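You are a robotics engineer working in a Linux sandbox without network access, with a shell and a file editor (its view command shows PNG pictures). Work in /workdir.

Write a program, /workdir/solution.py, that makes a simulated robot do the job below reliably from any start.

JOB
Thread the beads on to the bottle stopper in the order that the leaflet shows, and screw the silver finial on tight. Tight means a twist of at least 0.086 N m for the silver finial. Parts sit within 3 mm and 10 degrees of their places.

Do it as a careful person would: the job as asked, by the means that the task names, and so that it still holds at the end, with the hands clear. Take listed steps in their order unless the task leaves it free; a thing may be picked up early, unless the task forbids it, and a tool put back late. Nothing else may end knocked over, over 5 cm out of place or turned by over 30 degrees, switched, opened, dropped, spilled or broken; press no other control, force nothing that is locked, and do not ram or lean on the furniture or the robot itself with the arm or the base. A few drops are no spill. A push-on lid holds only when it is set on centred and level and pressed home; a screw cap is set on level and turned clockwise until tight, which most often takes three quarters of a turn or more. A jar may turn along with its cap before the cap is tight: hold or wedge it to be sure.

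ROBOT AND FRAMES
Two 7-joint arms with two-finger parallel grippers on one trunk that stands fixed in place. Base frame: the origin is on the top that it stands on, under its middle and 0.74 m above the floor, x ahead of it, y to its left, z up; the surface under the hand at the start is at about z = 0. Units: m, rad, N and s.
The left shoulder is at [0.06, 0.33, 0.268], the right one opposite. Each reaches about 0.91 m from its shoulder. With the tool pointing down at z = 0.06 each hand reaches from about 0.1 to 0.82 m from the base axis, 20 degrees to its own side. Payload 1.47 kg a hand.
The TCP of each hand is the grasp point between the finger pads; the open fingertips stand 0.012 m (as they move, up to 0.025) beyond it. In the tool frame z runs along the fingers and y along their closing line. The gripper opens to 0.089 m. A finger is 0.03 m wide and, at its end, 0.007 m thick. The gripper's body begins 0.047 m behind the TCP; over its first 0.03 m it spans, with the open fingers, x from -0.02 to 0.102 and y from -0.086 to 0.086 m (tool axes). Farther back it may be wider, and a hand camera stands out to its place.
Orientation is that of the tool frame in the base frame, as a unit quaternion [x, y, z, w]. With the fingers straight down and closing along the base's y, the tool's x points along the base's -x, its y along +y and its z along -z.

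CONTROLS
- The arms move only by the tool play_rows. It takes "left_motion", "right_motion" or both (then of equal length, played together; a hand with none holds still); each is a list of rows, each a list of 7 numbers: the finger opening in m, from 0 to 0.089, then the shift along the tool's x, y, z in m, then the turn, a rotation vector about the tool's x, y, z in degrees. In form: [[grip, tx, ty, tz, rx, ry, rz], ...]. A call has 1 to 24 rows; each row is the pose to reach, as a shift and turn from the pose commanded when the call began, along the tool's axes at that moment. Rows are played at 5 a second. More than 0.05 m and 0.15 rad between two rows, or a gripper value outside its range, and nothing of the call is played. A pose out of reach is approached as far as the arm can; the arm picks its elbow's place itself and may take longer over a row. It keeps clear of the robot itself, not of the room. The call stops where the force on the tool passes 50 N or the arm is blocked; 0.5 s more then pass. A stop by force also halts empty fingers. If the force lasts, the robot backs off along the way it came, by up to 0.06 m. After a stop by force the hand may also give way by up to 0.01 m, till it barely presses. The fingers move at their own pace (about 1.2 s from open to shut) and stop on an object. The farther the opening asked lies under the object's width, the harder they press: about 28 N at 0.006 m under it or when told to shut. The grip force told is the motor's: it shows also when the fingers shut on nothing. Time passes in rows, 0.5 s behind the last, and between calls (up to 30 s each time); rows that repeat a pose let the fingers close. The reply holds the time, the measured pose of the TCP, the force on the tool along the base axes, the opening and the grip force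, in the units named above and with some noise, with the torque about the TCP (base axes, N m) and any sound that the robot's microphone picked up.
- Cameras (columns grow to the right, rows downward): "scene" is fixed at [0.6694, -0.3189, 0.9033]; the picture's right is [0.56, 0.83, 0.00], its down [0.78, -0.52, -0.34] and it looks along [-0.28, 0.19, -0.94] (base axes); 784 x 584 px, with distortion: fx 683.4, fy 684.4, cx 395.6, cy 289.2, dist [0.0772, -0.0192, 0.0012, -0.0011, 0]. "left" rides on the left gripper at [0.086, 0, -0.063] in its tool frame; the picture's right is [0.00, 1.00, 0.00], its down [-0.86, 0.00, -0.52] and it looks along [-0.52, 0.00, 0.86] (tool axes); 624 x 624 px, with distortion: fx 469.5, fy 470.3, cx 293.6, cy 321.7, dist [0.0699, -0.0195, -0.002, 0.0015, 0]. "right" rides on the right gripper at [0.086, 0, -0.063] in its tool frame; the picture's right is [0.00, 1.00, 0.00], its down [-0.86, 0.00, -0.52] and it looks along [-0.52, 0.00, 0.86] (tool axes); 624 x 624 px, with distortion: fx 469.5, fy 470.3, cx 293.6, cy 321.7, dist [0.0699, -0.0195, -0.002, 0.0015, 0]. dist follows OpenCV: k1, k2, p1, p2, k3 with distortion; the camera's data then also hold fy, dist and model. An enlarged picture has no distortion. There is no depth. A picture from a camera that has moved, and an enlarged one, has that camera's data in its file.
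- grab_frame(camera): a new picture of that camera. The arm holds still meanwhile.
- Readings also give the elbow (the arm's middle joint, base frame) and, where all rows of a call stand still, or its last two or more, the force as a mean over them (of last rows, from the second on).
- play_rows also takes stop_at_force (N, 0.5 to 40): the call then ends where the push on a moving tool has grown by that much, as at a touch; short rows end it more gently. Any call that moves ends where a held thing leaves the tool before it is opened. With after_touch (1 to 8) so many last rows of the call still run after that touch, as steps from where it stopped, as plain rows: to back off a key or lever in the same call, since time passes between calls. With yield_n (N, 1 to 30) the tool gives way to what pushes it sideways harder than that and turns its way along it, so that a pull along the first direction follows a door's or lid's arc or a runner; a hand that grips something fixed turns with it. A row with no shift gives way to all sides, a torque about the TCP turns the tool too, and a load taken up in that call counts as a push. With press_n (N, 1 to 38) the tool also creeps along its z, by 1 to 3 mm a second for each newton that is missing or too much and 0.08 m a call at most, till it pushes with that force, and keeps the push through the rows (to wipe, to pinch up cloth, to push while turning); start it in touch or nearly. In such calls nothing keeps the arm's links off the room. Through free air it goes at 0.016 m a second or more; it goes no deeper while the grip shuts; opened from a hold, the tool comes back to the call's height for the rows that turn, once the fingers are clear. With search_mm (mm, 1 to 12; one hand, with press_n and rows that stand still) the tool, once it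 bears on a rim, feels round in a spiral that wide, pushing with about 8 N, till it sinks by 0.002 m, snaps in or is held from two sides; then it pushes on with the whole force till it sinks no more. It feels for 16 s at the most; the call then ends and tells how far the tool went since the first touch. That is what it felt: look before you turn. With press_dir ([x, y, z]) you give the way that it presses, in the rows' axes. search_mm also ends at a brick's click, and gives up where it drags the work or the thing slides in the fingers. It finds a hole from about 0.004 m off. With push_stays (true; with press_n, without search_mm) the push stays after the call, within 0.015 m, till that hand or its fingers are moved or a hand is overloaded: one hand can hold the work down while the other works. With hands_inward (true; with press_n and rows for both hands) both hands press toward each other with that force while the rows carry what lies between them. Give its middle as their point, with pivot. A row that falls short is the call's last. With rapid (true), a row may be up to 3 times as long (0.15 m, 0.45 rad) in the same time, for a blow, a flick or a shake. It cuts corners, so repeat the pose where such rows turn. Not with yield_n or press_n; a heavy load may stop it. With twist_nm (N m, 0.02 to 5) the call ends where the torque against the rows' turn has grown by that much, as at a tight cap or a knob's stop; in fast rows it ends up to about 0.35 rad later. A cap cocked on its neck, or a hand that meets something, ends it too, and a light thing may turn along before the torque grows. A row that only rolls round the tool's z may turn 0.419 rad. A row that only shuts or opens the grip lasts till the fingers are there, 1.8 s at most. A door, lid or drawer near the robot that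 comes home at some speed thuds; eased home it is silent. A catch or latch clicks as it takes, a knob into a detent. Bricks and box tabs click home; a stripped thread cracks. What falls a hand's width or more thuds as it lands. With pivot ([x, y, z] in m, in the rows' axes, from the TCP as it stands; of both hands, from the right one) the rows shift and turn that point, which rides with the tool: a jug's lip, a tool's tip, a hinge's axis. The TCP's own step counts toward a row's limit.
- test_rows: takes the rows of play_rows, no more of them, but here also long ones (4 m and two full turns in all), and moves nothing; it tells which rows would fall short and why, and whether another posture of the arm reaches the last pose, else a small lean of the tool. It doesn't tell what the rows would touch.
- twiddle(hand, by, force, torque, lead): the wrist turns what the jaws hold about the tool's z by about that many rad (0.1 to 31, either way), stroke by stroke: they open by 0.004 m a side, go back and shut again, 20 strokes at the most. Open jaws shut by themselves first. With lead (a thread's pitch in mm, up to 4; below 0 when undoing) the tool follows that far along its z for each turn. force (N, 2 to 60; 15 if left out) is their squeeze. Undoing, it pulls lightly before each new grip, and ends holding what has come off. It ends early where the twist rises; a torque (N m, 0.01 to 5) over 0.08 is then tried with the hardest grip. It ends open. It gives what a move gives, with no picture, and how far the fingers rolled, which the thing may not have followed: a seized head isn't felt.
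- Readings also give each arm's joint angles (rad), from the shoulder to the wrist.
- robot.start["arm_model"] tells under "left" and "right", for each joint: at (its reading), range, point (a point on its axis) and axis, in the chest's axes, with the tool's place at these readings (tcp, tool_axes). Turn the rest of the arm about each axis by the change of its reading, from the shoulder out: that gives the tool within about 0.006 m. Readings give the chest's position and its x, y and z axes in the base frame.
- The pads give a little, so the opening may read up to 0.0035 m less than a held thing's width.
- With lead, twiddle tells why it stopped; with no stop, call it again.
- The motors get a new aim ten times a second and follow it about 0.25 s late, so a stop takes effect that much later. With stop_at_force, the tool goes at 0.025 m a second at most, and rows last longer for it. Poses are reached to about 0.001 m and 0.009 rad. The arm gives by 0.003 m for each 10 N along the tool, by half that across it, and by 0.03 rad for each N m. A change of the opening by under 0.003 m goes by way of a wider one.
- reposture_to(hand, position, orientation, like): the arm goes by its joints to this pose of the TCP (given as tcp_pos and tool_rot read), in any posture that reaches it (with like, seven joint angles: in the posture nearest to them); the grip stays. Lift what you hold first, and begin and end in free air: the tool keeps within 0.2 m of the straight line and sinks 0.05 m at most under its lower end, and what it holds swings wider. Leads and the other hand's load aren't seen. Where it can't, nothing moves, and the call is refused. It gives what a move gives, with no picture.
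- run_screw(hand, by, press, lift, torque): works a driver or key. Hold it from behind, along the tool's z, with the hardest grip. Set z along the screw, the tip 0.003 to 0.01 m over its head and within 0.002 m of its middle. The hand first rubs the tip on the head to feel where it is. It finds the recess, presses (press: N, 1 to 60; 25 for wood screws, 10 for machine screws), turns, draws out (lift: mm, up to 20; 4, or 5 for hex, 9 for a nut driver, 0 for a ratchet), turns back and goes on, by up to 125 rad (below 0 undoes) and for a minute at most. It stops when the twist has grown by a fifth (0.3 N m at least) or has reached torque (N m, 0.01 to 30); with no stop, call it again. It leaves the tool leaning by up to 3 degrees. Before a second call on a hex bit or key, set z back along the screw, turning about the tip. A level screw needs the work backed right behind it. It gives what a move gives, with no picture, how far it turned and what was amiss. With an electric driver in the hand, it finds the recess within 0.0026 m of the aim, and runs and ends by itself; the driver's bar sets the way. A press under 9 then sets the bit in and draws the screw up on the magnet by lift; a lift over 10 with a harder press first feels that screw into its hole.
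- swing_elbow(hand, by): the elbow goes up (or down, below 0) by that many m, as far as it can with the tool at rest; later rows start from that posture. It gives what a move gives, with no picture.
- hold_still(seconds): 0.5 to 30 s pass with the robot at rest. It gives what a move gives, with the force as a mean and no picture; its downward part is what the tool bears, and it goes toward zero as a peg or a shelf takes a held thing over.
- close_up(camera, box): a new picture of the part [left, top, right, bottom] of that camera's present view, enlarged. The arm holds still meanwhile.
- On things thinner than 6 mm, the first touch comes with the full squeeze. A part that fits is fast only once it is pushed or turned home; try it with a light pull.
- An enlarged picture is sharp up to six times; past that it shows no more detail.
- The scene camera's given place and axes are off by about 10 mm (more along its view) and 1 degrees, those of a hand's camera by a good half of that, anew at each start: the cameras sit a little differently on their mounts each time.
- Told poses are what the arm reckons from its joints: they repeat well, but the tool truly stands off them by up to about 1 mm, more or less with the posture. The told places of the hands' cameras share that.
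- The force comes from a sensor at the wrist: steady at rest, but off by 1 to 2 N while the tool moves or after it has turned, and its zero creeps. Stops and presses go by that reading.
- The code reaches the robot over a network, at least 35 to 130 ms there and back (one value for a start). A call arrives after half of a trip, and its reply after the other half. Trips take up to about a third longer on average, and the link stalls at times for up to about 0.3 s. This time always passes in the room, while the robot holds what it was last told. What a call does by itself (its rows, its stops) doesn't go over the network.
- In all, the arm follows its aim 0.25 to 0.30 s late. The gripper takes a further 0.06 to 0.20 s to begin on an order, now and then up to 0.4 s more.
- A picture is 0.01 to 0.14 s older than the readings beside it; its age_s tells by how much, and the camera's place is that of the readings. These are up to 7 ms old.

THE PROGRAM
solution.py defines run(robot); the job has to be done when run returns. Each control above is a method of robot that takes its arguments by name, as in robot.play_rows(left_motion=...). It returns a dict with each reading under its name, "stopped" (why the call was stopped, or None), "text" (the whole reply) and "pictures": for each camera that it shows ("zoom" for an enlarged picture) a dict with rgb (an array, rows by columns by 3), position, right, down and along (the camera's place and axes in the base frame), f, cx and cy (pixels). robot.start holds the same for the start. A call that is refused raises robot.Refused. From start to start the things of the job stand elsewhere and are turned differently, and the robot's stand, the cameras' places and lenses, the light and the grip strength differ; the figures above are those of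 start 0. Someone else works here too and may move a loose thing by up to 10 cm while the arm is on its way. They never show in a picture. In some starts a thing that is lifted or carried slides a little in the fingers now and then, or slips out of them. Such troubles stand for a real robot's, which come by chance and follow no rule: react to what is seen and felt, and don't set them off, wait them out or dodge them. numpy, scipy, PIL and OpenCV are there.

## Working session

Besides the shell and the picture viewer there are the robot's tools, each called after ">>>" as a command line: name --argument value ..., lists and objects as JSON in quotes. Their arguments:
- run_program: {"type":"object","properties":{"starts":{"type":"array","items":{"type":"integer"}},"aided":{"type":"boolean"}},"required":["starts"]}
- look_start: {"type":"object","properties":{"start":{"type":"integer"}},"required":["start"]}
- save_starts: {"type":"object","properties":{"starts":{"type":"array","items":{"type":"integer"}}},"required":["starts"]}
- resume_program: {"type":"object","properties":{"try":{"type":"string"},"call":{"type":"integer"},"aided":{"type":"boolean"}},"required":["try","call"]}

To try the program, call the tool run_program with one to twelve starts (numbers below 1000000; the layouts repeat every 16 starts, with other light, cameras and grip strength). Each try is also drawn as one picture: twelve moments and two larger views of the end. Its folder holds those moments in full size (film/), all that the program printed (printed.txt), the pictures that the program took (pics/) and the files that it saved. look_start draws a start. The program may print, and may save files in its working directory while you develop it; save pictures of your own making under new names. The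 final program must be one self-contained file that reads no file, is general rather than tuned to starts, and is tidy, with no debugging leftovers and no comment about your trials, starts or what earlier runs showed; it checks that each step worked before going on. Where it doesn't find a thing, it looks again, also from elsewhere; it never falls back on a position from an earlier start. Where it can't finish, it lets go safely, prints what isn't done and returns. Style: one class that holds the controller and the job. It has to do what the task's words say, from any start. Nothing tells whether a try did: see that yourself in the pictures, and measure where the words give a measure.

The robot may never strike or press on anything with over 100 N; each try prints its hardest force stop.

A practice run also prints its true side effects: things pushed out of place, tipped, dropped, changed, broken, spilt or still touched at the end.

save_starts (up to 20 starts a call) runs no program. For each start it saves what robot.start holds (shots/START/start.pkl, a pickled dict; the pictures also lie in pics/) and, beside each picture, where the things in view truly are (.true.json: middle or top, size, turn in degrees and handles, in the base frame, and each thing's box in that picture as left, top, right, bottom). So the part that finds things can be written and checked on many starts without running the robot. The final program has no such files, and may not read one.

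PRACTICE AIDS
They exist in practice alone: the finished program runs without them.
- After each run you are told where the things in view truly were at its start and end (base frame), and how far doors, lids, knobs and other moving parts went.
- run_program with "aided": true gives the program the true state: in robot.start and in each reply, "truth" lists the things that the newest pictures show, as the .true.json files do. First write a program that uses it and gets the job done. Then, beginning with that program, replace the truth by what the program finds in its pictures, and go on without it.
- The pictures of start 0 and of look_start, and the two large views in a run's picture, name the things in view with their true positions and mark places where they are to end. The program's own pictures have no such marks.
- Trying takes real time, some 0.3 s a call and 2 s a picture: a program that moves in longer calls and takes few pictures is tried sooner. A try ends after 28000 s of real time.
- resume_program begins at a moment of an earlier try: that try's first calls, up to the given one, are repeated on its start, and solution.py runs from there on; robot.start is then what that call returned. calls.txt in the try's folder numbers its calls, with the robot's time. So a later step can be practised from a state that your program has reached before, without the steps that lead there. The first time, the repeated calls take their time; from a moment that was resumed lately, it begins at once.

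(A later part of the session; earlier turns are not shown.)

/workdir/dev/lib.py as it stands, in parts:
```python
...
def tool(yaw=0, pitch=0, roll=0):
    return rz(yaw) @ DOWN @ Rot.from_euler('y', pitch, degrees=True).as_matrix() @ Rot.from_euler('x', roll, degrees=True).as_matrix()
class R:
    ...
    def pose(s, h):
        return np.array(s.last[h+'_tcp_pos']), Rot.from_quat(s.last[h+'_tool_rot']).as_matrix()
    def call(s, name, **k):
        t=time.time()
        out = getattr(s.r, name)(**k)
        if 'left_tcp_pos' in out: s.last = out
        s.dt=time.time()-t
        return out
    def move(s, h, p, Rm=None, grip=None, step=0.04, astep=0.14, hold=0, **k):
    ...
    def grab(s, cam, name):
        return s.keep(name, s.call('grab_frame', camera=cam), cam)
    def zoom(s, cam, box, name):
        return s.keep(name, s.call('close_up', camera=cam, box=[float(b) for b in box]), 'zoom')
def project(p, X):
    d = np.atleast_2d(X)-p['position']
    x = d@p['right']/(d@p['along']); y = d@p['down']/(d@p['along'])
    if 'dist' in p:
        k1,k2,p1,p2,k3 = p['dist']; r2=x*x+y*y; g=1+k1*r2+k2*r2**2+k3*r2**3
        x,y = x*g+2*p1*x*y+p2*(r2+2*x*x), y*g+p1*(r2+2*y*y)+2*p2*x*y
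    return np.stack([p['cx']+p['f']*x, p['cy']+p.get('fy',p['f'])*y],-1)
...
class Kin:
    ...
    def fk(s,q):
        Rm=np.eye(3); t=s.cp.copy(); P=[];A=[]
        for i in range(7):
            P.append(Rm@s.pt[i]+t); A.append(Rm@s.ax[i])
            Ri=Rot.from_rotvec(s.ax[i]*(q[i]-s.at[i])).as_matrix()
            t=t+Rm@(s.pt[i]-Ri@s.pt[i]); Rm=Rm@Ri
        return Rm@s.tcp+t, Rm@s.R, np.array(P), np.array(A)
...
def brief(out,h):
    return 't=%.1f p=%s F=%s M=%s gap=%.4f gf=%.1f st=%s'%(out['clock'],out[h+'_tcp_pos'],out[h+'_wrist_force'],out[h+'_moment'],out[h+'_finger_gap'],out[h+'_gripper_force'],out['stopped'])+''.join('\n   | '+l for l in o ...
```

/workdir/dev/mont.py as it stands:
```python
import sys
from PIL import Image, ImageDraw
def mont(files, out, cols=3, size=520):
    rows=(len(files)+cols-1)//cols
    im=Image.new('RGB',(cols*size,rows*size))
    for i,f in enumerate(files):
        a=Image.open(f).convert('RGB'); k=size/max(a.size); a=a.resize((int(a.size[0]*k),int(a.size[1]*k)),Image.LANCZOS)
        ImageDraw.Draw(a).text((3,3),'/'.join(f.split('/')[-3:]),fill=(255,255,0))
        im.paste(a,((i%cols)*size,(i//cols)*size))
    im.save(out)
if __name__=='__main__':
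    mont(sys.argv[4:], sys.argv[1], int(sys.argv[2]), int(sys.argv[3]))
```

```bash
cd /workdir; cat > dev/k2.py <<'EOF'
exec(open('dev/lib.py').read())
from scipy.optimize import least_squares
st=pickle.load(open('shots/3/start.pkl','rb'))
K=Kin(st,'right'); sg=-1
def solve(p,Rm,q0,j3=None):
    def f(q):
        pp,RR,P,A=K.fk(q)
        return np.r_[p-pp,0.3*Rot.from_matrix(Rm@RR.T).as_rotvec(),0.01*(q[2]-j3)]
    s=least_squares(f,q0); return s.x,np.linalg.norm(s.fun[:6])
for y in (-0.06,0.09):
  for tilt in (90,80,60):
    for az in (-20,0,15):
        Rm=tool(sg*(90+az),tilt)
        L=[]
        for j3 in (-1.0,-0.5,0,0.4):
            q,e=solve(np.array([0.395,y,0.076])-0.018*Rm[:,2],Rm,np.array([0.6,0.66,j3,2.4,1.8,1.7,-2.9]),j3)
            L.append('j3=%.1f j5=%.2f j7=%.2f j4=%.2f'%(q[2],q[4],q[6],q[3])+('!' if e>1e-3 else ''))
        print(y,tilt,az,' | '.join(L))
EOF
python3 dev/k2.py
```

```text
-0.06 90 -20 j3=-1.0 j5=1.79 j7=-2.89 j4=2.12 | j3=-0.5 j5=1.46 j7=-2.91 j4=2.12 | j3=-0.0 j5=1.27 j7=-2.86 j4=2.13 | j3=0.4 j5=1.10 j7=-2.78 j4=2.15
-0.06 90 0 j3=-1.0 j5=2.11 j7=-2.82 j4=2.47 | j3=-0.5 j5=1.74 j7=-3.00 j4=2.43 | j3=0.0 j5=1.59 j7=-3.02 j4=2.43 | j3=0.4 j5=1.47 j7=-3.01 j4=2.43
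-0.06 90 15 j3=-1.0 j5=2.73 j7=-2.53 j4=2.73 | j3=-0.5 j5=2.02 j7=-3.06 j4=2.64 | j3=-0.0 j5=1.88 j7=-3.15 j4=2.62 | j3=0.4 j5=1.79 j7=-3.20 j4=2.61
-0.06 80 -20 j3=-1.0 j5=1.65 j7=-2.86 j4=2.19 | j3=-0.5 j5=1.41 j7=-2.85 j4=2.19 | j3=0.0 j5=1.25 j7=-2.80 j4=2.21 | j3=0.4 j5=1.11 j7=-2.73 j4=2.22
-0.06 80 0 j3=-1.0 j5=1.89 j7=-2.84 j4=2.52 | j3=-0.5 j5=1.70 j7=-2.91 j4=2.50 | j3=0.0 j5=1.60 j7=-2.92 j4=2.50 | j3=0.4 j5=1.52 j7=-2.92 j4=2.50
-0.06 80 15 j3=-1.0 j5=2.17 j7=-2.82 j4=2.73 | j3=-0.5 j5=2.00 j7=-2.97 j4=2.70 | j3=0.0 j5=1.93 j7=-3.03 j4=2.68 | j3=0.4 j5=1.89 j7=-3.07 j4=2.67
-0.06 60 -20 j3=-1.0 j5=1.43 j7=-2.70 j4=2.30 | j3=-0.5 j5=1.28 j7=-2.65 j4=2.32 | j3=-0.0 j5=1.18 j7=-2.61 j4=2.33 | j3=0.4 j5=1.09 j7=-2.57 j4=2.34
-0.06 60 0 j3=-1.0 j5=1.66 j7=-2.65 j4=2.56 | j3=-0.5 j5=1.59 j7=-2.66 j4=2.56 | j3=-0.0 j5=1.56 j7=-2.66 j4=2.56 | j3=0.4 j5=1.53 j7=-2.66 j4=2.56
-0.06 60 15 j3=-1.0 j5=1.95 j7=-2.69 j4=2.70 | j3=-0.5 j5=1.93 j7=-2.71 j4=2.70 | j3=0.0 j5=1.93 j7=-2.73 j4=2.70 | j3=0.4 j5=1.92 j7=-2.74 j4=2.69
0.09 90 -20 j3=-1.0 j5=2.30 j7=-2.53 j4=2.08 | j3=-0.5 j5=1.84 j7=-2.75 j4=2.03 | j3=0.0 j5=1.60 j7=-2.79 j4=2.02 | j3=0.4 j5=1.43 j7=-2.78 j4=2.02
0.09 90 0 j3=-1.0 j5=2.77 j7=-2.39 j4=2.41 | j3=-0.5 j5=2.20 j7=-2.84 j4=2.34 | j3=0.0 j5=2.01 j7=-2.97 j4=2.31 | j3=0.4 j5=1.89 j7=-3.04 j4=2.30
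0.09 90 15 j3=-1.0 j5=3.50 j7=-1.95 j4=2.54 | j3=-0.5 j5=2.58 j7=-2.87 j4=2.51 | j3=0.0 j5=2.39 j7=-3.08 j4=2.48 | j3=0.4 j5=2.28 j7=-3.22 j4=2.46
0.09 80 -20 j3=-1.0 j5=2.07 j7=-2.58 j4=2.11 | j3=-0.5 j5=1.75 j7=-2.70 j4=2.08 | j3=0.0 j5=1.57 j7=-2.71 j4=2.08 | j3=0.4 j5=1.42 j7=-2.70 j4=2.08
0.09 80 0 j3=-1.0 j5=2.38 j7=-2.55 j4=2.42 | j3=-0.5 j5=2.12 j7=-2.78 j4=2.37 | j3=-0.0 j5=2.01 j7=-2.87 j4=2.35 | j3=0.4 j5=1.93 j7=-2.94 j4=2.34
0.09 80 15 j3=-1.0 j5=2.73 j7=-2.52 j4=2.56 | j3=-0.5 j5=2.49 j7=-2.84 j4=2.52 | j3=-0.0 j5=2.41 j7=-2.99 j4=2.50 | j3=0.4 j5=2.36 j7=-3.11 j4=2.48
0.09 60 -20 j3=-1.0 j5=1.75 j7=-2.48 j4=2.14 | j3=-0.5 j5=1.56 j7=-2.51 j4=2.14 | j3=-0.0 j5=1.43 j7=-2.49 j4=2.14 | j3=0.4 j5=1.31 j7=-2.46 j4=2.15
0.09 60 0 j3=-1.0 j5=2.03 j7=-2.45 j4=2.37 | j3=-0.5 j5=1.94 j7=-2.55 j4=2.35 | j3=-0.0 j5=1.89 j7=-2.60 j4=2.34 | j3=0.4 j5=1.85 j7=-2.64 j4=2.33
0.09 60 15 j3=-1.0 j5=2.34 j7=-2.48 j4=2.46 | j3=-0.5 j5=2.32 j7=-2.64 j4=2.43 | j3=0.0 j5=2.32 j7=-2.74 j4=2.41 | j3=0.4 j5=2.33 j7=-2.83 j4=2.39
```

```bash
cd /workdir; cat > dev/e6.py <<'EOF'
def run(robot):
    r = R(robot); h='left'; o='right'
    r.grip[h]=0.019
    def st():
        print([(t['name'][:3],t['centre'],t['yaw'],t['tilt']) for t in r.call('grab_frame',camera=o)['truth']+r.call('grab_frame',camera=h)['truth'] if t['name'][:3] in('sil','bot','bea')])
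    rod=np.array([0.3938,-0.0128,0.0])
    Rm=tool(-75,87); zt=Rm[:,2]
    p=rod+[0,0,0.0745]-0.015*zt
    out=r.call('reposture_to',hand=o,position=list(p-0.12*zt+[0,0,0.1]),orientation=list(Rot.from_matrix(Rm).as_quat()),like=[0.4,0.7,-0.5,2.2,1.6,1.7,-2.85]); print(brief(out,o),out[o+'_joint angles'])
    out=r.move(o,p-0.09*zt+[0,0,0.0],Rm,grip=0.089); print(brief(out,o),out[o+'_joint angles'])
    pic=r.grab(o,'side0')
    uv=project(pic,rod+[0,0,0.075])[0]; r.zoom(o,[uv[0]-70,uv[1]-70,uv[0]+70,uv[1]+70],'zside0')
    out=r.move(h,r.pose(h)[0],None,grip=0.04,hold=2); print(brief(out,h)); 
    out=r.call('hold_still',seconds=3.0); print(brief(out,h)); st()
    r.grab('scene','sc0')
    out=r.move(o,p-0.03*zt,Rm,grip=0.04); print(brief(out,o))
    out=r.move(o,p,Rm,step=0.005,stop_at_force=5); print(brief(out,o),out[o+'_joint angles'])
    out=r.move(o,r.pose(o)[0],None,grip=0.022,hold=2); print(brief(out,o)); st()
    r.grab('scene','sc1')
    for k in range(8):
        out=r.call('twiddle',hand=h,by=31.0 if k==0 else 10.0,force=15,torque=0.13,lead=0.7); print(brief(out,h), out[h+'_joint angles'], r.dt); print(brief(out,o)); st()
        if 'twist' in out['text'] or out['stopped']: break
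EOF
cat dev/lib.py dev/e6.py > solution.py
```

```text
(no output)
```

>>> resume_program --try "runs/008_start3" --call 156 --aided true

```text
start 3: the program ran to its end; ended at 377 s after 24 calls; force stops 0; side effects: stopper is still touched; picture: runs/010_start3/film.png
truly, at the start (base frame, m): gold spacer bead middle [0.505, 0.041, 0.013], turned 174.0 degrees; teal faceted bead middle [0.479, -0.02, 0.019], turned 12.0 degrees; white pearl bead middle [0.346, -0.136, 0.019], turned -156.0 degrees; pink drum bead middle [0.424, -0.14, 0.016], turned 53.0 degrees; gold spacer bead middle [0.556, 0.094, 0.005], turned 40.0 degrees; silver finial middle [0.469, 0.255, 0.013], turned -84.0 degrees; purple faceted bead middle [0.475, -0.155, 0.019], turned 90.0 degrees; bottle stopper middle [0.395, -0.01, 0.085], turned 90.0 degrees; stopper leaflet middle [0.171, 0.045, 0.133], turned 88.0 degrees; red pearl bead middle [0.475, 0.135, 0.019], turned 90.0 degrees; bead board middle [0.425, -0.01, 0.029], turned 90.0 degrees
truly, at the end (base frame, m): gold spacer bead middle [0.394, -0.013, 0.077], turned 171.0 degrees; teal faceted bead middle [0.394, -0.013, 0.093], turned 11.0 degrees; white pearl bead middle [0.394, -0.013, 0.114], turned -155.0 degrees; pink drum bead middle [0.394, -0.013, 0.132], turned 60.0 degrees; gold spacer bead middle [0.394, -0.014, 0.145], turned 49.0 degrees; silver finial middle [0.394, -0.013, 0.163], turned -106.0 degrees; bottle stopper middle [0.394, -0.013, 0.085], turned 91.0 degrees; bead board middle [0.423, -0.013, 0.029], turned 90.0 degrees; purple faceted bead middle [0.472, -0.159, 0.019], turned 90.0 degrees; red pearl bead middle [0.474, 0.132, 0.019], turned 90.0 degrees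; stopper leaflet middle [0.171, 0.045, 0.133], turned 88.0 degrees
.55, 0.688, -0.398, 2.225, 1.599, 1.759, -2.878]
t=214.8 p=[0.3972, -0.0271, 0.0754] F=[-0.1, 0.0, 0.2] M=[0.01, -0.02, -0.01] gap=0.0267 gf=11.4 st=None
[('sil', [0.394, -0.013, 0.167], -83.0, 0), ('bot', [0.394, -0.013, 0.085], 90.0, 0), ('bea', [0.423, -0.013, 0.029], 90.0, 0), ('sil', [0.394, -0.013, 0.167], -83.0, 0), ('bot', [0.394, -0.013, 0.085], 90.0, 0), ('bea', [0.423, -0.013, 0.029], 90.0, 0)]
t=280.9 p=[0.3942, -0.0135, 0.1834] F=[0.2, 0.0, -0.7] M=[0.03, -0.05, -0.14] gap=0.0375 gf=0.0 st=None
   | fingers rolled: 19.199
   | strokes: 7 [0.333, 0.087, 0.476, 2.082, -0.051, 0.981, -2.656] 260.7257831096649
t=280.9 p=[0.3972, -0.027, 0.0753] F=[0.0, 0.5, 0.0] M=[-0.03, -0.01, 0.04] gap=0.0267 gf=11.6 st=None
   | fingers rolled: 19.199
   | strokes: 7
[('sil', [0.394, -0.013, 0.165], -101.0, 0), ('bot', [0.394, -0.013, 0.085], 90.0, 0), ('bea', [0.423, -0.013, 0.029], 90.0, 0), ('sil', [0.394, -0.013, 0.165], -101.0, 0), ('bot', [0.394, -0.013, 0.085], 90.0, 0), ('bea', [0.423, -0.013, 0.029], 90.0, 0)]
t=329.3 p=[0.3944, -0.0142, 0.1822] F=[-0.5, 0.0, -0.5] M=[-0.01, -0.07, -0.01] gap=0.0375 gf=0.0 st=None
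   | fingers rolled: 10.001
   | strokes: 5 [0.422, 0.084, 0.386, 2.086, -0.038, 0.972, -0.099] 138.1405634880066
t=329.3 p=[0.3972, -0.0271, 0.0752] F=[-0.2, 0.1, 0.2] M=[-0.06, -0.01, -0.04] gap=0.0267 gf=11.3 st=None
   | fingers rolled: 10.001
   | strokes: 5
[('sil', [0.394, -0.013, 0.164], 47.0, 0), ('bot', [0.394, -0.013, 0.085], 90.0, 0), ('bea', [0.423, -0.013, 0.029], 90.0, 0), ('sil', [0.394, -0.013, 0.164], 47.0, 0), ('bot', [0.394, -0.013, 0.085], 90.0, 0), ('bea', [0.423, -0.013, 0.029], 90.0, 0)]
t=376.4 p=[0.3938, -0.0133, 0.1807] F=[-0.2, 0.0, -0.4] M=[0.0, -0.03, 0.0] gap=0.0373 gf=0.0 st=the twist at the wrist rose to the torque asked for
   | fingers rolled: 8.936
   | strokes: 6
   | stopped: the twist at the wrist rose to the torque asked for [0.426, 0.086, 0.384, 2.089, -0.044, 0.972, 0.258] 180.1034505367279
t=376.4 p=[0.3972, -0.0266, 0.0752] F=[-1.1, 1.0, 0.9] M=[-0.09, -0.02, -0.03] gap=0.0265 gf=11.4 st=the twist at the wrist rose to the torque asked for
   | fingers rolled: 8.936
   | strokes: 6
   | stopped: the twist at the wrist rose to the torque asked for
[('sil', [0.394, -0.013, 0.163], -106.0, 0), ('bot', [0.394, -0.013, 0.085], 91.0, 0), ('bea', [0.423, -0.013, 0.029], 90.0, 0), ('sil', [0.394, -0.013, 0.163], -106.0, 0), ('bot', [0.394, -0.013, 0.085], 91.0, 0), ('bea', [0.423, -0.013, 0.029], 90.0, 0)]
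```

```bash
cd /workdir; d=$(ls -d runs/* | tail -1); echo $d; cut -c1-300 $d/printed.txt; ls $d/pics/*.png
```

```text
runs/010_start3
t=202.3 p=[0.4287, -0.1424, 0.1816] F=[-2.0, -1.2, 2.4] M=[-0.33, -0.11, -0.33] gap=0.0405 gf=0.1 st=None [0.419, 0.473, -0.606, 2.204, 1.319, 1.937, -2.716]
t=203.5 p=[0.4211, -0.115, 0.0796] F=[-1.5, -1.4, 2.2] M=[-0.31, -0.09, -0.26] gap=0.0888 gf=0.0 st=None [0.403, 0.749, -0.496, 2.142, 1.422, 1.904, -2.897]
t=205.4 p=[0.394, -0.0133, 0.1854] F=[-0.1, 0.1, -0.1] M=[-0.02, -0.01, 0.01] gap=0.0400 gf=0.0 st=None
t=209.0 p=[0.394, -0.0133, 0.1854] F=[-0.1, 0.2, -0.2] M=[-0.03, 0.0, 0.01] gap=0.0400 gf=0.1 st=None
[('sil', [0.394, -0.013, 0.167], -83.0, 0), ('bot', [0.394, -0.013, 0.085], 90.0, 0), ('bea', [0.423, -0.013, 0.029], 90.0, 0), ('sil', [0.394, -0.013, 0.167], -83.0, 0), ('bot', [0.394, -0.013, 0.085], 90.0, 0), ('bea', [0.423, -0.013, 0.029], 90.0, 0)]
t=210.9 p=[0.4056, -0.0563, 0.0771] F=[-2.2, -1.4, 1.7] M=[-0.24, -0.09, -0.37] gap=0.0400 gf=0.2 st=None
t=213.1 p=[0.3972, -0.0269, 0.0754] F=[-0.4, -0.1, 0.3] M=[-0.04, -0.02, -0.05] gap=0.0400 gf=0.1 st=None [0.55, 0.688, -0.398, 2.225, 1.599, 1.759, -2.878]
t=214.8 p=[0.3972, -0.0271, 0.0754] F=[-0.1, 0.0, 0.2] M=[0.01, -0.02, -0.01] gap=0.0267 gf=11.4 st=None
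[('sil', [0.394, -0.013, 0.167], -83.0, 0), ('bot', [0.394, -0.013, 0.085], 90.0, 0), ('bea', [0.423, -0.013, 0.029], 90.0, 0), ('sil', [0.394, -0.013, 0.167], -83.0, 0), ('bot', [0.394, -0.013, 0.085], 90.0, 0), ('bea', [0.423, -0.013, 0.029], 90.0, 0)]
t=280.9 p=[0.3942, -0.0135, 0.1834] F=[0.2, 0.0, -0.7] M=[0.03, -0.05, -0.14] gap=0.0375 gf=0.0 st=None
   | fingers rolled: 19.199
   | strokes: 7 [0.333, 0.087, 0.476, 2.082, -0.051, 0.981, -2.656] 260.7257831096649
t=280.9 p=[0.3972, -0.027, 0.0753] F=[0.0, 0.5, 0.0] M=[-0.03, -0.01, 0.04] gap=0.0267 gf=11.6 st=None
   | fingers rolled: 19.199
   | strokes: 7
[('sil', [0.394, -0.013, 0.165], -101.0, 0), ('bot', [0.394, -0.013, 0.085], 90.0, 0), ('bea', [0.423, -0.013, 0.029], 90.0, 0), ('sil', [0.394, -0.013, 0.165], -101.0, 0), ('bot', [0.394, -0.013, 0.085], 90.0, 0), ('bea', [0.423, -0.013, 0.029], 90.0, 0)]
t=329.3 p=[0.3944, -0.0142, 0.1822] F=[-0.5, 0.0, -0.5] M=[-0.01, -0.07, -0.01] gap=0.0375 gf=0.0 st=None
   | fingers rolled: 10.001
   | strokes: 5 [0.422, 0.084, 0.386, 2.086, -0.038, 0.972, -0.099] 138.1405634880066
t=329.3 p=[0.3972, -0.0271, 0.0752] F=[-0.2, 0.1, 0.2] M=[-0.06, -0.01, -0.04] gap=0.0267 gf=11.3 st=None
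   | fingers rolled: 10.001
   | strokes: 5
[('sil', [0.394, -0.013, 0.164], 47.0, 0), ('bot', [0.394, -0.013, 0.085], 90.0, 0), ('bea', [0.423, -0.013, 0.029], 90.0, 0), ('sil', [0.394, -0.013, 0.164], 47.0, 0), ('bot', [0.394, -0.013, 0.085], 90.0, 0), ('bea', [0.423, -0.013, 0.029], 90.0, 0)]
t=376.4 p=[0.3938, -0.0133, 0.1807] F=[-0.2, 0.0, -0.4] M=[0.0, -0.03, 0.0] gap=0.0373 gf=0.0 st=the twist at the wrist rose to the torque asked for
   | fingers rolled: 8.936
   | strokes: 6
   | stopped: the twist at the wrist rose to the torque asked for [0.426, 0.086, 0.384, 2.089, -0.044, 0.972, 0.258] 180.1034505367279
t=376.4 p=[0.3972, -0.0266, 0.0752] F=[-1.1, 1.0, 0.9] M=[-0.09, -0.02, -0.03] gap=0.0265 gf=11.4 st=the twist at the wrist rose to the torque asked for
   | fingers rolled: 8.936
   | strokes: 6
   | stopped: the twist at the wrist rose to the torque asked for
[('sil', [0.394, -0.013, 0.163], -106.0, 0), ('bot', [0.394, -0.013, 0.085], 91.0, 0), ('bea', [0.423, -0.013, 0.029], 90.0, 0), ('sil', [0.394, -0.013, 0.163], -106.0, 0), ('bot', [0.394, -0.013, 0.085], 91.0, 0), ('bea', [0.423, -0.013, 0.029], 90.0, 0)]
runs/010_start3/pics/187_left.png
runs/010_start3/pics/190_right.png
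runs/010_start3/pics/191_zoom.png
runs/010_start3/pics/194_right.png
runs/010_start3/pics/196_left.png
runs/010_start3/pics/197_scene.png
runs/010_start3/pics/201_right.png
runs/010_start3/pics/202_left.png
runs/010_start3/pics/203_scene.png
runs/010_start3/pics/206_right.png
runs/010_start3/pics/207_left.png
runs/010_start3/pics/210_right.png
runs/010_start3/pics/211_left.png
runs/010_start3/pics/214_right.png
runs/010_start3/pics/215_left.png
```

```bash
cd /workdir; d=runs/010_start3/pics; python3 dev/mont.py pics/a.png 3 520 $d/{190_right,191_zoom,203_scene,201_right,214_right,215_left}.png
```

```text
(no output)
```

View /workdir/pics/a.png

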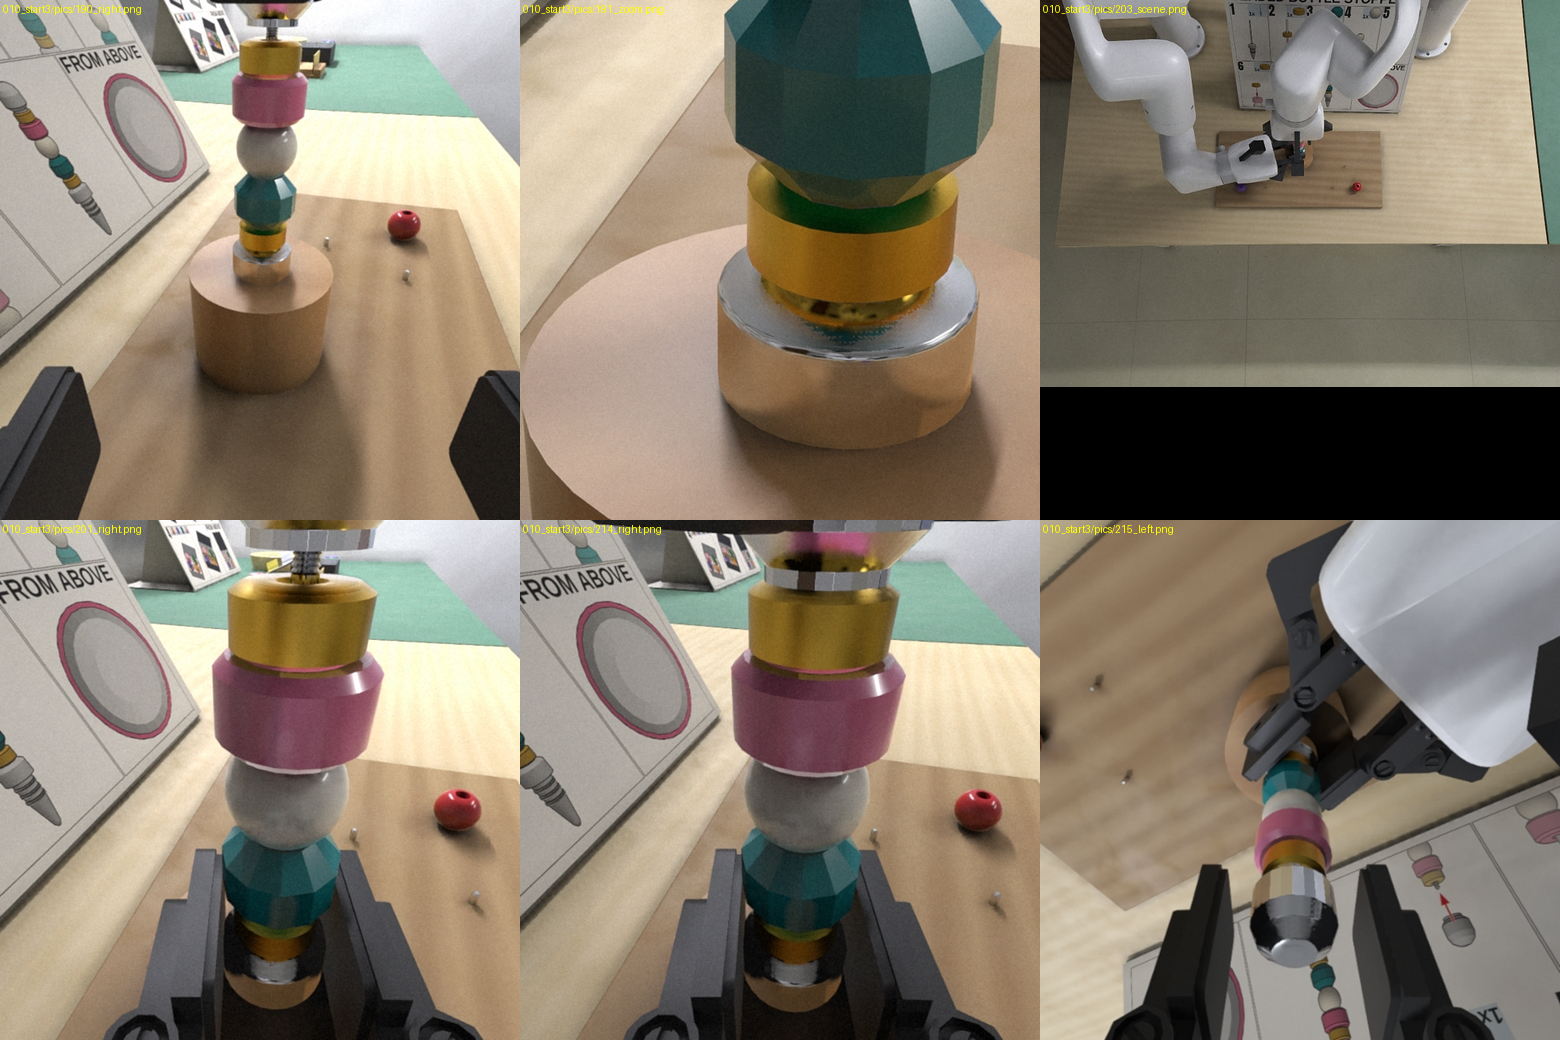

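```bash
cd /workdir; tail -4 runs/010_start3/calls.txt; cat > dev/e7.py <<'EOF'
def run(robot):
    r = R(robot); h='left'; o='right'
    def st():
        return [(t['name'][:3],t['centre'],t['yaw']) for t in r.call('grab_frame',camera=h)['truth'] if t['name'][:3] in('sil','bot')]
    def row(g,a,n=1,hold=3,**k):
        rows=[[g,0,0,0,0,0,a*(i+1)/n] for i in range(n)]; rows+=[rows[-1]]*hold
        out=r.call('play_rows',left_motion=rows,**k)
        print('a',a,'t',out['clock'],'L',out['left_moment'],out['left_wrist_force'],'R',out['right_moment'],out['right_wrist_force'],out['left_gripper_force'],out['left_joint angles'][6],out['stopped'],[l for l in out['text'].split('\n') if 'heard' in l],st(),'%.1f'%r.dt)
    row(0.0375,0); row(0.012,0); row(0.012,0)
    for i in range(6): row(0.012,2.0)
    for i in range(10): row(0.012,6.0,2)
    for i in range(3): row(0.012,20.0,2)
EOF
cat dev/lib.py dev/e7.py > solution.py
```

```text
177 329.6 s grab_frame
178 376.4 s twiddle
179 376.5 s grab_frame
180 376.6 s grab_frame
```

>>> resume_program --try "runs/010_start3" --call 180 --aided true

```text
start 3: the program ran to its end; ended at 415 s after 44 calls; force stops 0; side effects: stopper is still touched; stopper finial is still touched; picture: runs/011_start3/film.png
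truly, at the start (base frame, m): gold spacer bead middle [0.505, 0.041, 0.013], turned 174.0 degrees; teal faceted bead middle [0.479, -0.02, 0.019], turned 12.0 degrees; white pearl bead middle [0.346, -0.136, 0.019], turned -156.0 degrees; pink drum bead middle [0.424, -0.14, 0.016], turned 53.0 degrees; gold spacer bead middle [0.556, 0.094, 0.005], turned 40.0 degrees; silver finial middle [0.469, 0.255, 0.013], turned -84.0 degrees; purple faceted bead middle [0.475, -0.155, 0.019], turned 90.0 degrees; bottle stopper middle [0.395, -0.01, 0.085], turned 90.0 degrees; stopper leaflet middle [0.171, 0.045, 0.133], turned 88.0 degrees; red pearl bead middle [0.475, 0.135, 0.019], turned 90.0 degrees; bead board middle [0.425, -0.01, 0.029], turned 90.0 degrees
truly, at the end (base frame, m): gold spacer bead middle [0.394, -0.013, 0.077], turned 87.0 degrees; teal faceted bead middle [0.394, -0.013, 0.093], turned -73.0 degrees; white pearl bead middle [0.394, -0.013, 0.115], turned 120.0 degrees; pink drum bead middle [0.394, -0.013, 0.133], turned -26.0 degrees; gold spacer bead middle [0.393, -0.013, 0.145], turned -37.0 degrees; silver finial middle [0.394, -0.013, 0.163], turned 132.0 degrees; bottle stopper middle [0.394, -0.013, 0.085], turned 7.0 degrees; bead board middle [0.424, -0.013, 0.029], turned 90.0 degrees; purple faceted bead middle [0.473, -0.159, 0.019], turned 90.0 degrees; red pearl bead middle [0.475, 0.131, 0.019], turned 90.0 degrees; stopper leaflet middle [0.171, 0.045, 0.133], turned 88.0 degrees
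 [0.2, -0.2, 0.6] 24.1 -0.049 None [] [('sil', [0.394, -0.013, 0.163], -119.0), ('bot', [0.394, -0.013, 0.085], 85.0)] 1.8
a 6.0 t 394.7 L [0.02, -0.07, 0.05] [0.0, 0.3, -0.1] R [-0.06, 0.0, -0.11] [0.0, 0.0, 0.7] 23.3 -0.154 None [] [('sil', [0.394, -0.013, 0.163], -125.0), ('bot', [0.394, -0.013, 0.085], 79.0)] 1.8
a 6.0 t 396.5 L [0.02, 0.02, 0.06] [-0.1, -0.5, -0.4] R [-0.03, -0.01, -0.15] [-0.6, 0.2, 0.5] 23.8 -0.26 None [] [('sil', [0.394, -0.013, 0.163], -131.0), ('bot', [0.394, -0.013, 0.085], 74.0)] 2.8
a 6.0 t 398.2 L [-0.02, -0.01, 0.06] [0.0, 0.0, -0.2] R [-0.01, 0.01, -0.17] [-0.7, 0.3, 0.4] 23.7 -0.363 None [] [('sil', [0.394, -0.013, 0.163], -137.0), ('bot', [0.394, -0.013, 0.085], 74.0)] 2.0
a 6.0 t 400.0 L [0.01, -0.05, 0.07] [-0.2, -0.1, -0.1] R [0.03, 0.02, -0.15] [-0.5, 0.3, 0.2] 24.3 -0.471 None [] [('sil', [0.394, -0.013, 0.163], -143.0), ('bot', [0.394, -0.013, 0.085], 74.0)] 1.8
a 6.0 t 401.8 L [-0.03, -0.04, 0.06] [-0.1, 0.2, -0.2] R [0.03, 0.01, -0.12] [-0.3, 0.1, 0.1] 24.0 -0.576 None [] [('sil', [0.394, -0.013, 0.163], -149.0), ('bot', [0.394, -0.013, 0.085], 74.0)] 1.8
a 6.0 t 403.5 L [-0.02, -0.07, 0.06] [-0.2, 0.1, -0.3] R [0.03, 0.02, -0.16] [-0.5, 0.1, 0.2] 24.4 -0.681 None [] [('sil', [0.394, -0.013, 0.163], -155.0), ('bot', [0.394, -0.013, 0.085], 74.0)] 2.3
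a 6.0 t 405.3 L [-0.01, -0.03, 0.06] [0.0, -0.2, -0.3] R [0.01, 0.02, -0.15] [-0.4, 0.3, 0.1] 23.2 -0.78 None [] [('sil', [0.394, -0.013, 0.163], -161.0), ('bot', [0.394, -0.013, 0.085], 73.0)] 2.1
a 6.0 t 407.0 L [-0.07, -0.02, 0.08] [-0.2, 0.3, -0.6] R [0.04, 0.0, -0.15] [-0.6, 0.4, 0.1] 23.6 -0.887 None [] [('sil', [0.394, -0.013, 0.163], -167.0), ('bot', [0.394, -0.013, 0.085], 68.0)] 2.0
a 6.0 t 408.8 L [0.01, 0.02, 0.04] [0.1, 0.0, -0.1] R [0.04, 0.01, -0.11] [-0.3, 0.2, 0.1] 24.0 -0.991 None [] [('sil', [0.394, -0.013, 0.163], -173.0), ('bot', [0.394, -0.013, 0.085], 62.0)] 1.9
a 20.0 t 410.6 L [-0.01, -0.07, 0.04] [0.2, 0.5, -0.4] R [0.04, -0.02, -0.1] [0.2, 0.3, 0.5] 24.3 -1.34 None [] [('sil', [0.394, -0.013, 0.163], 168.0), ('bot', [0.394, -0.013, 0.085], 43.0)] 2.2
a 20.0 t 413.1 L [-0.08, -0.09, -0.05] [0.6, 0.0, -1.3] R [0.02, 0.04, -0.01] [-0.8, 0.9, 1.8] 23.6 -1.686 None [] [('sil', [0.394, -0.013, 0.164], 151.0), ('bot', [0.394, -0.013, 0.085], 26.0)] 1.8
a 20.0 t 414.9 L [-0.02, -0.1, -0.05] [-0.1, 0.4, -1.1] R [0.06, 0.05, -0.09] [-0.2, -0.3, 0.9] 23.7 -2.033 None [] [('sil', [0.394, -0.013, 0.163], 132.0), ('bot', [0.394, -0.013, 0.085], 7.0)] 1.9
```

```bash
cd /workdir; d=$(ls -d runs/* | tail -1); echo $d; cut -c1-300 $d/printed.txt | head -12
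```

```text
runs/011_start3
a 0 t 378.1 L [0.03, -0.04, 0.0] [-0.3, -0.2, -0.3] R [-0.08, -0.02, -0.03] [-1.0, 1.0, 0.8] 0.1 0.258 None [] [('sil', [0.394, -0.013, 0.163], -106.0), ('bot', [0.394, -0.013, 0.085], 91.0)] 1.9
a 0 t 380.3 L [0.04, -0.08, -0.01] [-0.4, -0.2, -0.2] R [-0.09, 0.03, -0.04] [-1.0, 0.8, 0.9] 23.8 0.258 None [] [('sil', [0.394, -0.013, 0.163], -106.0), ('bot', [0.394, -0.013, 0.085], 91.0)] 2.1
a 0 t 381.8 L [-0.01, -0.01, -0.04] [-0.1, 0.1, -0.1] R [-0.1, -0.05, 0.0] [-0.9, 1.1, 0.9] 23.5 0.258 None [] [('sil', [0.394, -0.013, 0.163], -106.0), ('bot', [0.394, -0.013, 0.085], 91.0)] 1.9
a 2.0 t 383.4 L [0.01, -0.01, 0.1] [-0.1, 0.1, 0.0] R [-0.05, 0.02, -0.1] [-0.6, 1.1, 0.6] 24.1 0.229 None [] [('sil', [0.394, -0.013, 0.163], -106.0), ('bot', [0.394, -0.013, 0.085], 91.0)] 1.8
a 2.0 t 384.9 L [0.03, -0.08, 0.08] [-0.6, -0.1, -0.3] R [-0.03, 0.02, -0.1] [-0.5, 1.0, 0.4] 23.9 0.194 None [] [('sil', [0.394, -0.013, 0.163], -107.0), ('bot', [0.394, -0.013, 0.085], 91.0)] 1.9
a 2.0 t 386.5 L [0.0, 0.0, 0.09] [-0.2, 0.0, -0.4] R [-0.01, -0.01, -0.11] [-0.4, 1.1, 0.2] 24.0 0.161 None [] [('sil', [0.394, -0.013, 0.163], -108.0), ('bot', [0.394, -0.013, 0.085], 91.0)] 2.0
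a 2.0 t 388.1 L [0.01, -0.03, 0.1] [-0.2, -0.1, -0.4] R [-0.01, 0.01, -0.14] [-0.6, 0.8, 0.3] 24.0 0.126 None [] [('sil', [0.394, -0.013, 0.163], -110.0), ('bot', [0.394, -0.013, 0.085], 91.0)] 1.9
a 2.0 t 389.6 L [-0.04, -0.04, 0.11] [-0.5, 0.2, -0.3] R [0.01, 0.0, -0.12] [-0.2, 0.9, 0.0] 23.8 0.089 None [] [('sil', [0.394, -0.013, 0.163], -111.0), ('bot', [0.394, -0.013, 0.085], 91.0)] 1.8
a 2.0 t 391.2 L [-0.04, -0.03, 0.11] [-0.3, 0.3, -0.3] R [-0.03, 0.0, -0.14] [-0.4, 1.1, 0.4] 23.9 0.054 None [] [('sil', [0.394, -0.013, 0.163], -113.0), ('bot', [0.394, -0.013, 0.085], 90.0)] 2.0
a 6.0 t 393.0 L [0.01, -0.02, 0.07] [0.1, 0.6, -0.1] R [-0.06, 0.02, -0.12] [0.2, -0.2, 0.6] 24.1 -0.049 None [] [('sil', [0.394, -0.013, 0.163], -119.0), ('bot', [0.394, -0.013, 0.085], 85.0)] 1.8
a 6.0 t 394.7 L [0.02, -0.07, 0.05] [0.0, 0.3, -0.1] R [-0.06, 0.0, -0.11] [0.0, 0.0, 0.7] 23.3 -0.154 None [] [('sil', [0.394, -0.013, 0.163], -125.0), ('bot', [0.394, -0.013, 0.085], 79.0)] 1.8
a 6.0 t 396.5 L [0.02, 0.02, 0.06] [-0.1, -0.5, -0.4] R [-0.03, -0.01, -0.15] [-0.6, 0.2, 0.5] 23.8 -0.26 None [] [('sil', [0.394, -0.013, 0.163], -131.0), ('bot', [0.394, -0.013, 0.085], 74.0)] 2.8
```

```bash
cd /workdir; cat > dev/e8.py <<'EOF'
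def run(robot):
    r = R(robot); h='left'; o='right'
    def st():
        return [(t['name'][:3],t['centre'][2],t['yaw']) for t in r.call('grab_frame',camera=h)['truth'] if t['name'][:3] in('sil','bot')]
    def row(g,a,n=1,hold=3,**k):
        rows=[[g,0,0,0,0,0,a*(i+1)/n] for i in range(n)]; rows+=[rows[-1]]*hold
        out=r.call('play_rows',left_motion=rows,**k)
        print('a',a,'L',out['left_moment'][2],'R',out['right_moment'][2],out['left_gripper_force'],out['right_gripper_force'],out['left_joint angles'][6],out['stopped'],[l for l in out['text'].split('\n') if 'heard' in l],st(),'%.1f'%r.dt)
    r.call('play_rows',right_motion=[[0.0,0,0,0,0,0,0]]*3)
    row(0.0375,-130,8); row(0.0,0); row(0.0,0)
    for i in range(22): row(0.0,12.0,2,hold=4)
    row(0.0375,0)
EOF
cat dev/lib.py dev/e8.py > solution.py
```

```text
(no output)
```

>>> resume_program --try "runs/010_start3" --call 180 --aided true

```text
start 3: the program ran to its end; ended at 432 s after 53 calls; force stops 0; side effects: stopper is still touched; bead teal is still touched; picture: runs/012_start3/film.png
truly, at the start (base frame, m): gold spacer bead middle [0.505, 0.041, 0.013], turned 174.0 degrees; teal faceted bead middle [0.479, -0.02, 0.019], turned 12.0 degrees; white pearl bead middle [0.346, -0.136, 0.019], turned -156.0 degrees; pink drum bead middle [0.424, -0.14, 0.016], turned 53.0 degrees; gold spacer bead middle [0.556, 0.094, 0.005], turned 40.0 degrees; silver finial middle [0.469, 0.255, 0.013], turned -84.0 degrees; purple faceted bead middle [0.475, -0.155, 0.019], turned 90.0 degrees; bottle stopper middle [0.395, -0.01, 0.085], turned 90.0 degrees; stopper leaflet middle [0.171, 0.045, 0.133], turned 88.0 degrees; red pearl bead middle [0.475, 0.135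, 0.019], turned 90.0 degrees; bead board middle [0.425, -0.01, 0.029], turned 90.0 degrees
truly, at the end (base frame, m): gold spacer bead middle [0.394, -0.013, 0.077], turned 168.0 degrees; teal faceted bead middle [0.394, -0.013, 0.093], turned 8.0 degrees; white pearl bead middle [0.393, -0.013, 0.114], turned -159.0 degrees; pink drum bead middle [0.393, -0.013, 0.132], turned 55.0 degrees; gold spacer bead middle [0.393, -0.014, 0.145], turned 44.0 degrees; silver finial middle [0.393, -0.013, 0.163], turned 165.0 degrees; bottle stopper middle [0.394, -0.013, 0.085], turned 90.0 degrees; bead board middle [0.424, -0.013, 0.029], turned 90.0 degrees; purple faceted bead middle [0.473, -0.159, 0.019], turned 90.0 degrees; red pearl bead middle [0.475, 0.132, 0.019], turned 90.0 degrees; stopper leaflet middle [0.171, 0.045, 0.133], turned 88.0 degrees
 L -0.03 R -0.03 0.0 23.2 2.525 None [] [('sil', 0.163, -106.0), ('bot', 0.085, 91.0)] 1.9
a 0 L -0.04 R -0.01 23.9 23.0 2.524 None [] [('sil', 0.163, -106.0), ('bot', 0.085, 91.0)] 1.8
a 0 L -0.06 R 0.02 24.0 23.6 2.525 None [] [('sil', 0.163, -106.0), ('bot', 0.085, 91.0)] 1.9
a 12.0 L 0.02 R -0.09 23.9 22.4 2.314 None [] [('sil', 0.163, -118.0), ('bot', 0.085, 91.0)] 2.0
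a 12.0 L 0.05 R -0.13 24.0 23.2 2.11 None [] [('sil', 0.163, -129.0), ('bot', 0.085, 91.0)] 1.9
a 12.0 L 0.08 R -0.11 23.8 23.5 1.895 None [] [('sil', 0.163, -142.0), ('bot', 0.085, 91.0)] 2.0
a 12.0 L 0.1 R -0.16 23.8 23.4 1.695 None [] [('sil', 0.163, -153.0), ('bot', 0.085, 91.0)] 1.8
a 12.0 L 0.12 R -0.13 24.3 23.6 1.484 None [] [('sil', 0.163, -164.0), ('bot', 0.085, 91.0)] 2.0
a 12.0 L 0.12 R -0.16 24.0 23.5 1.269 None [] [('sil', 0.163, -172.0), ('bot', 0.085, 91.0)] 3.1
a 12.0 L 0.1 R -0.21 24.0 23.6 1.066 None [] [('sil', 0.163, -178.0), ('bot', 0.085, 91.0)] 2.1
a 12.0 L 0.12 R -0.12 23.9 22.5 0.855 None [] [('sil', 0.163, 175.0), ('bot', 0.085, 91.0)] 2.0
a 12.0 L 0.06 R -0.09 23.5 22.9 0.644 None [] [('sil', 0.163, 175.0), ('bot', 0.085, 91.0)] 2.2
a 12.0 L 0.09 R -0.12 24.1 23.3 0.436 None [] [('sil', 0.163, 175.0), ('bot', 0.085, 91.0)] 2.3
a 12.0 L 0.08 R -0.09 24.1 23.8 0.23 None [] [('sil', 0.163, 174.0), ('bot', 0.085, 91.0)] 2.2
a 12.0 L 0.13 R -0.16 23.9 22.6 0.021 None [] [('sil', 0.163, 172.0), ('bot', 0.085, 91.0)] 2.2
a 12.0 L 0.05 R -0.03 23.3 23.3 -0.195 None [] [('sil', 0.163, 172.0), ('bot', 0.085, 91.0)] 2.2
a 12.0 L 0.09 R -0.08 24.1 22.6 -0.401 None [] [('sil', 0.163, 171.0), ('bot', 0.085, 91.0)] 2.4
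a 12.0 L 0.08 R -0.12 23.9 23.2 -0.602 None [] [('sil', 0.163, 170.0), ('bot', 0.085, 90.0)] 2.2
a 12.0 L 0.1 R -0.16 23.8 23.6 -0.813 None [] [('sil', 0.163, 169.0), ('bot', 0.085, 90.0)] 2.2
a 12.0 L 0.02 R -0.07 23.6 22.7 -1.026 None [] [('sil', 0.163, 169.0), ('bot', 0.085, 90.0)] 3.0
a 12.0 L 0.02 R -0.09 23.8 23.3 -1.232 None [] [('sil', 0.163, 168.0), ('bot', 0.085, 90.0)] 2.7
a 12.0 L 0.07 R -0.14 23.7 22.9 -1.433 None [] [('sil', 0.163, 166.0), ('bot', 0.085, 90.0)] 2.0
a 12.0 L 0.06 R -0.17 23.5 23.0 -1.644 None [] [('sil', 0.163, 165.0), ('bot', 0.085, 90.0)] 2.1
a 12.0 L -0.01 R -0.05 23.7 23.3 -1.859 None [] [('sil', 0.163, 165.0), ('bot', 0.085, 89.0)] 2.4
a 12.0 L -0.05 R -0.05 23.9 23.3 -2.065 None [] [('sil', 0.163, 165.0), ('bot', 0.085, 89.0)] 2.1
a 0 L -0.11 R -0.02 0.0 22.8 -2.072 None [] [('sil', 0.163, 165.0), ('bot', 0.085, 90.0)] 1.8
```

```bash
cd /workdir; d=$(ls -d runs/* | tail -1); echo $d; cut -c1-300 $d/printed.txt | head -12
```

```text
runs/012_start3
a -130 L -0.03 R -0.03 0.0 23.2 2.525 None [] [('sil', 0.163, -106.0), ('bot', 0.085, 91.0)] 1.9
a 0 L -0.04 R -0.01 23.9 23.0 2.524 None [] [('sil', 0.163, -106.0), ('bot', 0.085, 91.0)] 1.8
a 0 L -0.06 R 0.02 24.0 23.6 2.525 None [] [('sil', 0.163, -106.0), ('bot', 0.085, 91.0)] 1.9
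a 12.0 L 0.02 R -0.09 23.9 22.4 2.314 None [] [('sil', 0.163, -118.0), ('bot', 0.085, 91.0)] 2.0
a 12.0 L 0.05 R -0.13 24.0 23.2 2.11 None [] [('sil', 0.163, -129.0), ('bot', 0.085, 91.0)] 1.9
a 12.0 L 0.08 R -0.11 23.8 23.5 1.895 None [] [('sil', 0.163, -142.0), ('bot', 0.085, 91.0)] 2.0
a 12.0 L 0.1 R -0.16 23.8 23.4 1.695 None [] [('sil', 0.163, -153.0), ('bot', 0.085, 91.0)] 1.8
a 12.0 L 0.12 R -0.13 24.3 23.6 1.484 None [] [('sil', 0.163, -164.0), ('bot', 0.085, 91.0)] 2.0
a 12.0 L 0.12 R -0.16 24.0 23.5 1.269 None [] [('sil', 0.163, -172.0), ('bot', 0.085, 91.0)] 3.1
a 12.0 L 0.1 R -0.21 24.0 23.6 1.066 None [] [('sil', 0.163, -178.0), ('bot', 0.085, 91.0)] 2.1
a 12.0 L 0.12 R -0.12 23.9 22.5 0.855 None [] [('sil', 0.163, 175.0), ('bot', 0.085, 91.0)] 2.0
a 12.0 L 0.06 R -0.09 23.5 22.9 0.644 None [] [('sil', 0.163, 175.0), ('bot', 0.085, 91.0)] 2.2
```

```bash
cd /workdir; df -h . | tail -1; cat > dev/e9.py <<'EOF'
MOUNT=np.array([0.086,0,-0.063]); CAM=np.array([[0,-0.857,-0.5155],[1,0,0],[0,-0.5155,0.857]])
def canon(K,h,p,Rm,j3=0.0):
    sg=1 if h=='left' else -1
    q=np.array([-sg*np.arctan2(p[1]-sg*0.33,p[0]-0.06),0.1,j3,2.0,0,1.1,0.0])
    _,R0,_,A=K.fk(q); M=R0.T@Rm
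    q[6]=np.arctan2(M[1,0]-M[0,1],M[0,0]+M[1,1])*np.sign(A[6]@R0[:,2])
    for _ in range(40):
        pp,RR,P,A=K.fk(q)
        e=np.r_[p-pp,0.3*Rot.from_matrix(Rm@RR.T).as_rotvec()]
        if np.linalg.norm(e)<2e-4: break
        J=np.vstack([np.cross(A,pp-P).T,0.3*A.T]); J[:,2]=0
        dq=J.T@np.linalg.solve(J@J.T+1e-4*np.eye(6),e)
        q=q+dq*min(1,0.4/np.abs(dq).max())
    else: return None
    q[6]=(q[6]+np.pi)%(2*np.pi)-np.pi
    if np.all(q>K.rng[:,0]+0.1) and np.all(q<K.rng[:,1]-0.1) and q[3]>0.75: return q
def run(robot):
    r=R(robot); K={h:Kin(robot.start,h) for h in('left','right')}; log=[]; T={}
    def note(out):
        for t in out['truth']:
            k=t['name'].split()[0]
            if k=='gold': k+=str(int(np.linalg.norm(np.array(t['centre'])-T['gold0']['centre'])>0.02)) if 'gold0' in T else '0'
            T[k]=t
    def go(h,p,Rm):
        q=canon(K[h],h,np.array(p),Rm)
        if q is None: print('unreach',h,p); return False
        t0=r.last['clock']
        try: out=r.call('reposture_to',hand=h,position=[float(x) for x in p],orientation=list(Rot.from_matrix(Rm).as_quat()),like=list(q))
        except robot.Refused as e: print('refused',e); return False
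        print(h,'%.1f %.1f'%(out['clock']-t0,r.dt),np.array(p),np.abs(np.array(out[h+'_joint angles'])-q).max().round(2),out['stopped']); return True
    def pic(cam,tag,at=None,half=None):
        if at is None: out=r.call('grab_frame',camera=cam); p=out['pictures'][cam]
        else:
            tp,Rm=r.pose(cam); c=dict(robot.start['pictures'][cam]); A=Rm@CAM
            c.update(position=tp+Rm@MOUNT,right=A[:,0],down=A[:,1],along=A[:,2])
            uv=project(c,at)[0]; w=max(52,c['f']*half/((at-c['position'])@c['along'])); uv=np.clip(uv,w,624-w)
            out=r.call('close_up',camera=cam,box=[uv[0]-w,uv[1]-w,uv[0]+w,uv[1]+w]); p=out['pictures']['zoom']
        if at is None: note(out)
        log.append(dict(cam=cam,tag=tag,T=dict(T),read={k:v for k,v in out.items() if k not in('pictures','text')},**{k:v for k,v in p.items() if k!='rgb'}))
    def aim(at,Rm,u,v,z):
        ray=Rm@CAM@[u,v,1]; off=Rm@MOUNT
        return at+ray*(z+off[2]-at[2])/ray[2]-off
    note(robot.start)
    PARK={'left':[0.33,0.5,0.33],'right':[0.33,-0.5,0.33]}
    for h in('right','left'): go(h,PARK[h],tool(180))
    pic('scene','scene')
    for h,sg in(('right',-1),('left',1)):
        for p,yaw in(([0.34,sg*0.33,0.38],180),([0.34,sg*0.1,0.38],180),([0.44,sg*0.02,0.38],sg*90)):
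            if go(h,p,tool(yaw,20)): pic(h,'wide')
        if go(h,[0.42,sg*0.03,0.33],tool(180,-15)): pic(h,'leaf')
        tipp=np.array(T['bottle']['centre']); tipp[2]=0.158
        for yaw,pitch,u,v,z in((180,0,0,0,0.33),(180,0,0,0.25,0.24),(240,0,-0.35,-0.35,0.24),(270,0,0.35,-0.1,0.24),(150,22,0,0,0.24),(90,0,-0.35,-0.1,0.24),(40,0,0.35,-0.35,0.24),(90,-20,0,0,0.26)):
            Rm=tool(sg*yaw,pitch)
            if go(h,aim(tipp,Rm,u,v,z),Rm): pic(h,'rod',tipp,0.02)
        for k in ('gold0','gold1','teal','white','pink','silver'):
            if k not in T: continue
            c=np.array(T[k]['centre'])
            if (c[1]>0)!=(h=='left'): continue
            n=0
            for base in (60,120,180):
                for yaw in (base,base+180):
                    Rm=tool(sg*yaw); p=aim(c,Rm,0,0.08,0.24); cp=p+Rm@MOUNT
                    d=(cp-c)[:2]; d/=np.linalg.norm(d); w=tipp[:2]-c[:2]
                    if 0<w@d<0.1 and abs(w[0]*d[1]-w[1]*d[0])<0.05: continue
                    if min(p[0],cp[0])<0.23: continue
                    if go(h,p,Rm): pic(h,k,c,0.03); break
        go(h,PARK[h],tool(180))
    pic('scene','scene')
    pickle.dump(log,open('log.pkl','wb'))
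EOF
cat dev/lib.py dev/e9.py > solution.py
```

```text
/dev/vda        252G  1.7G   80G   3% /
```

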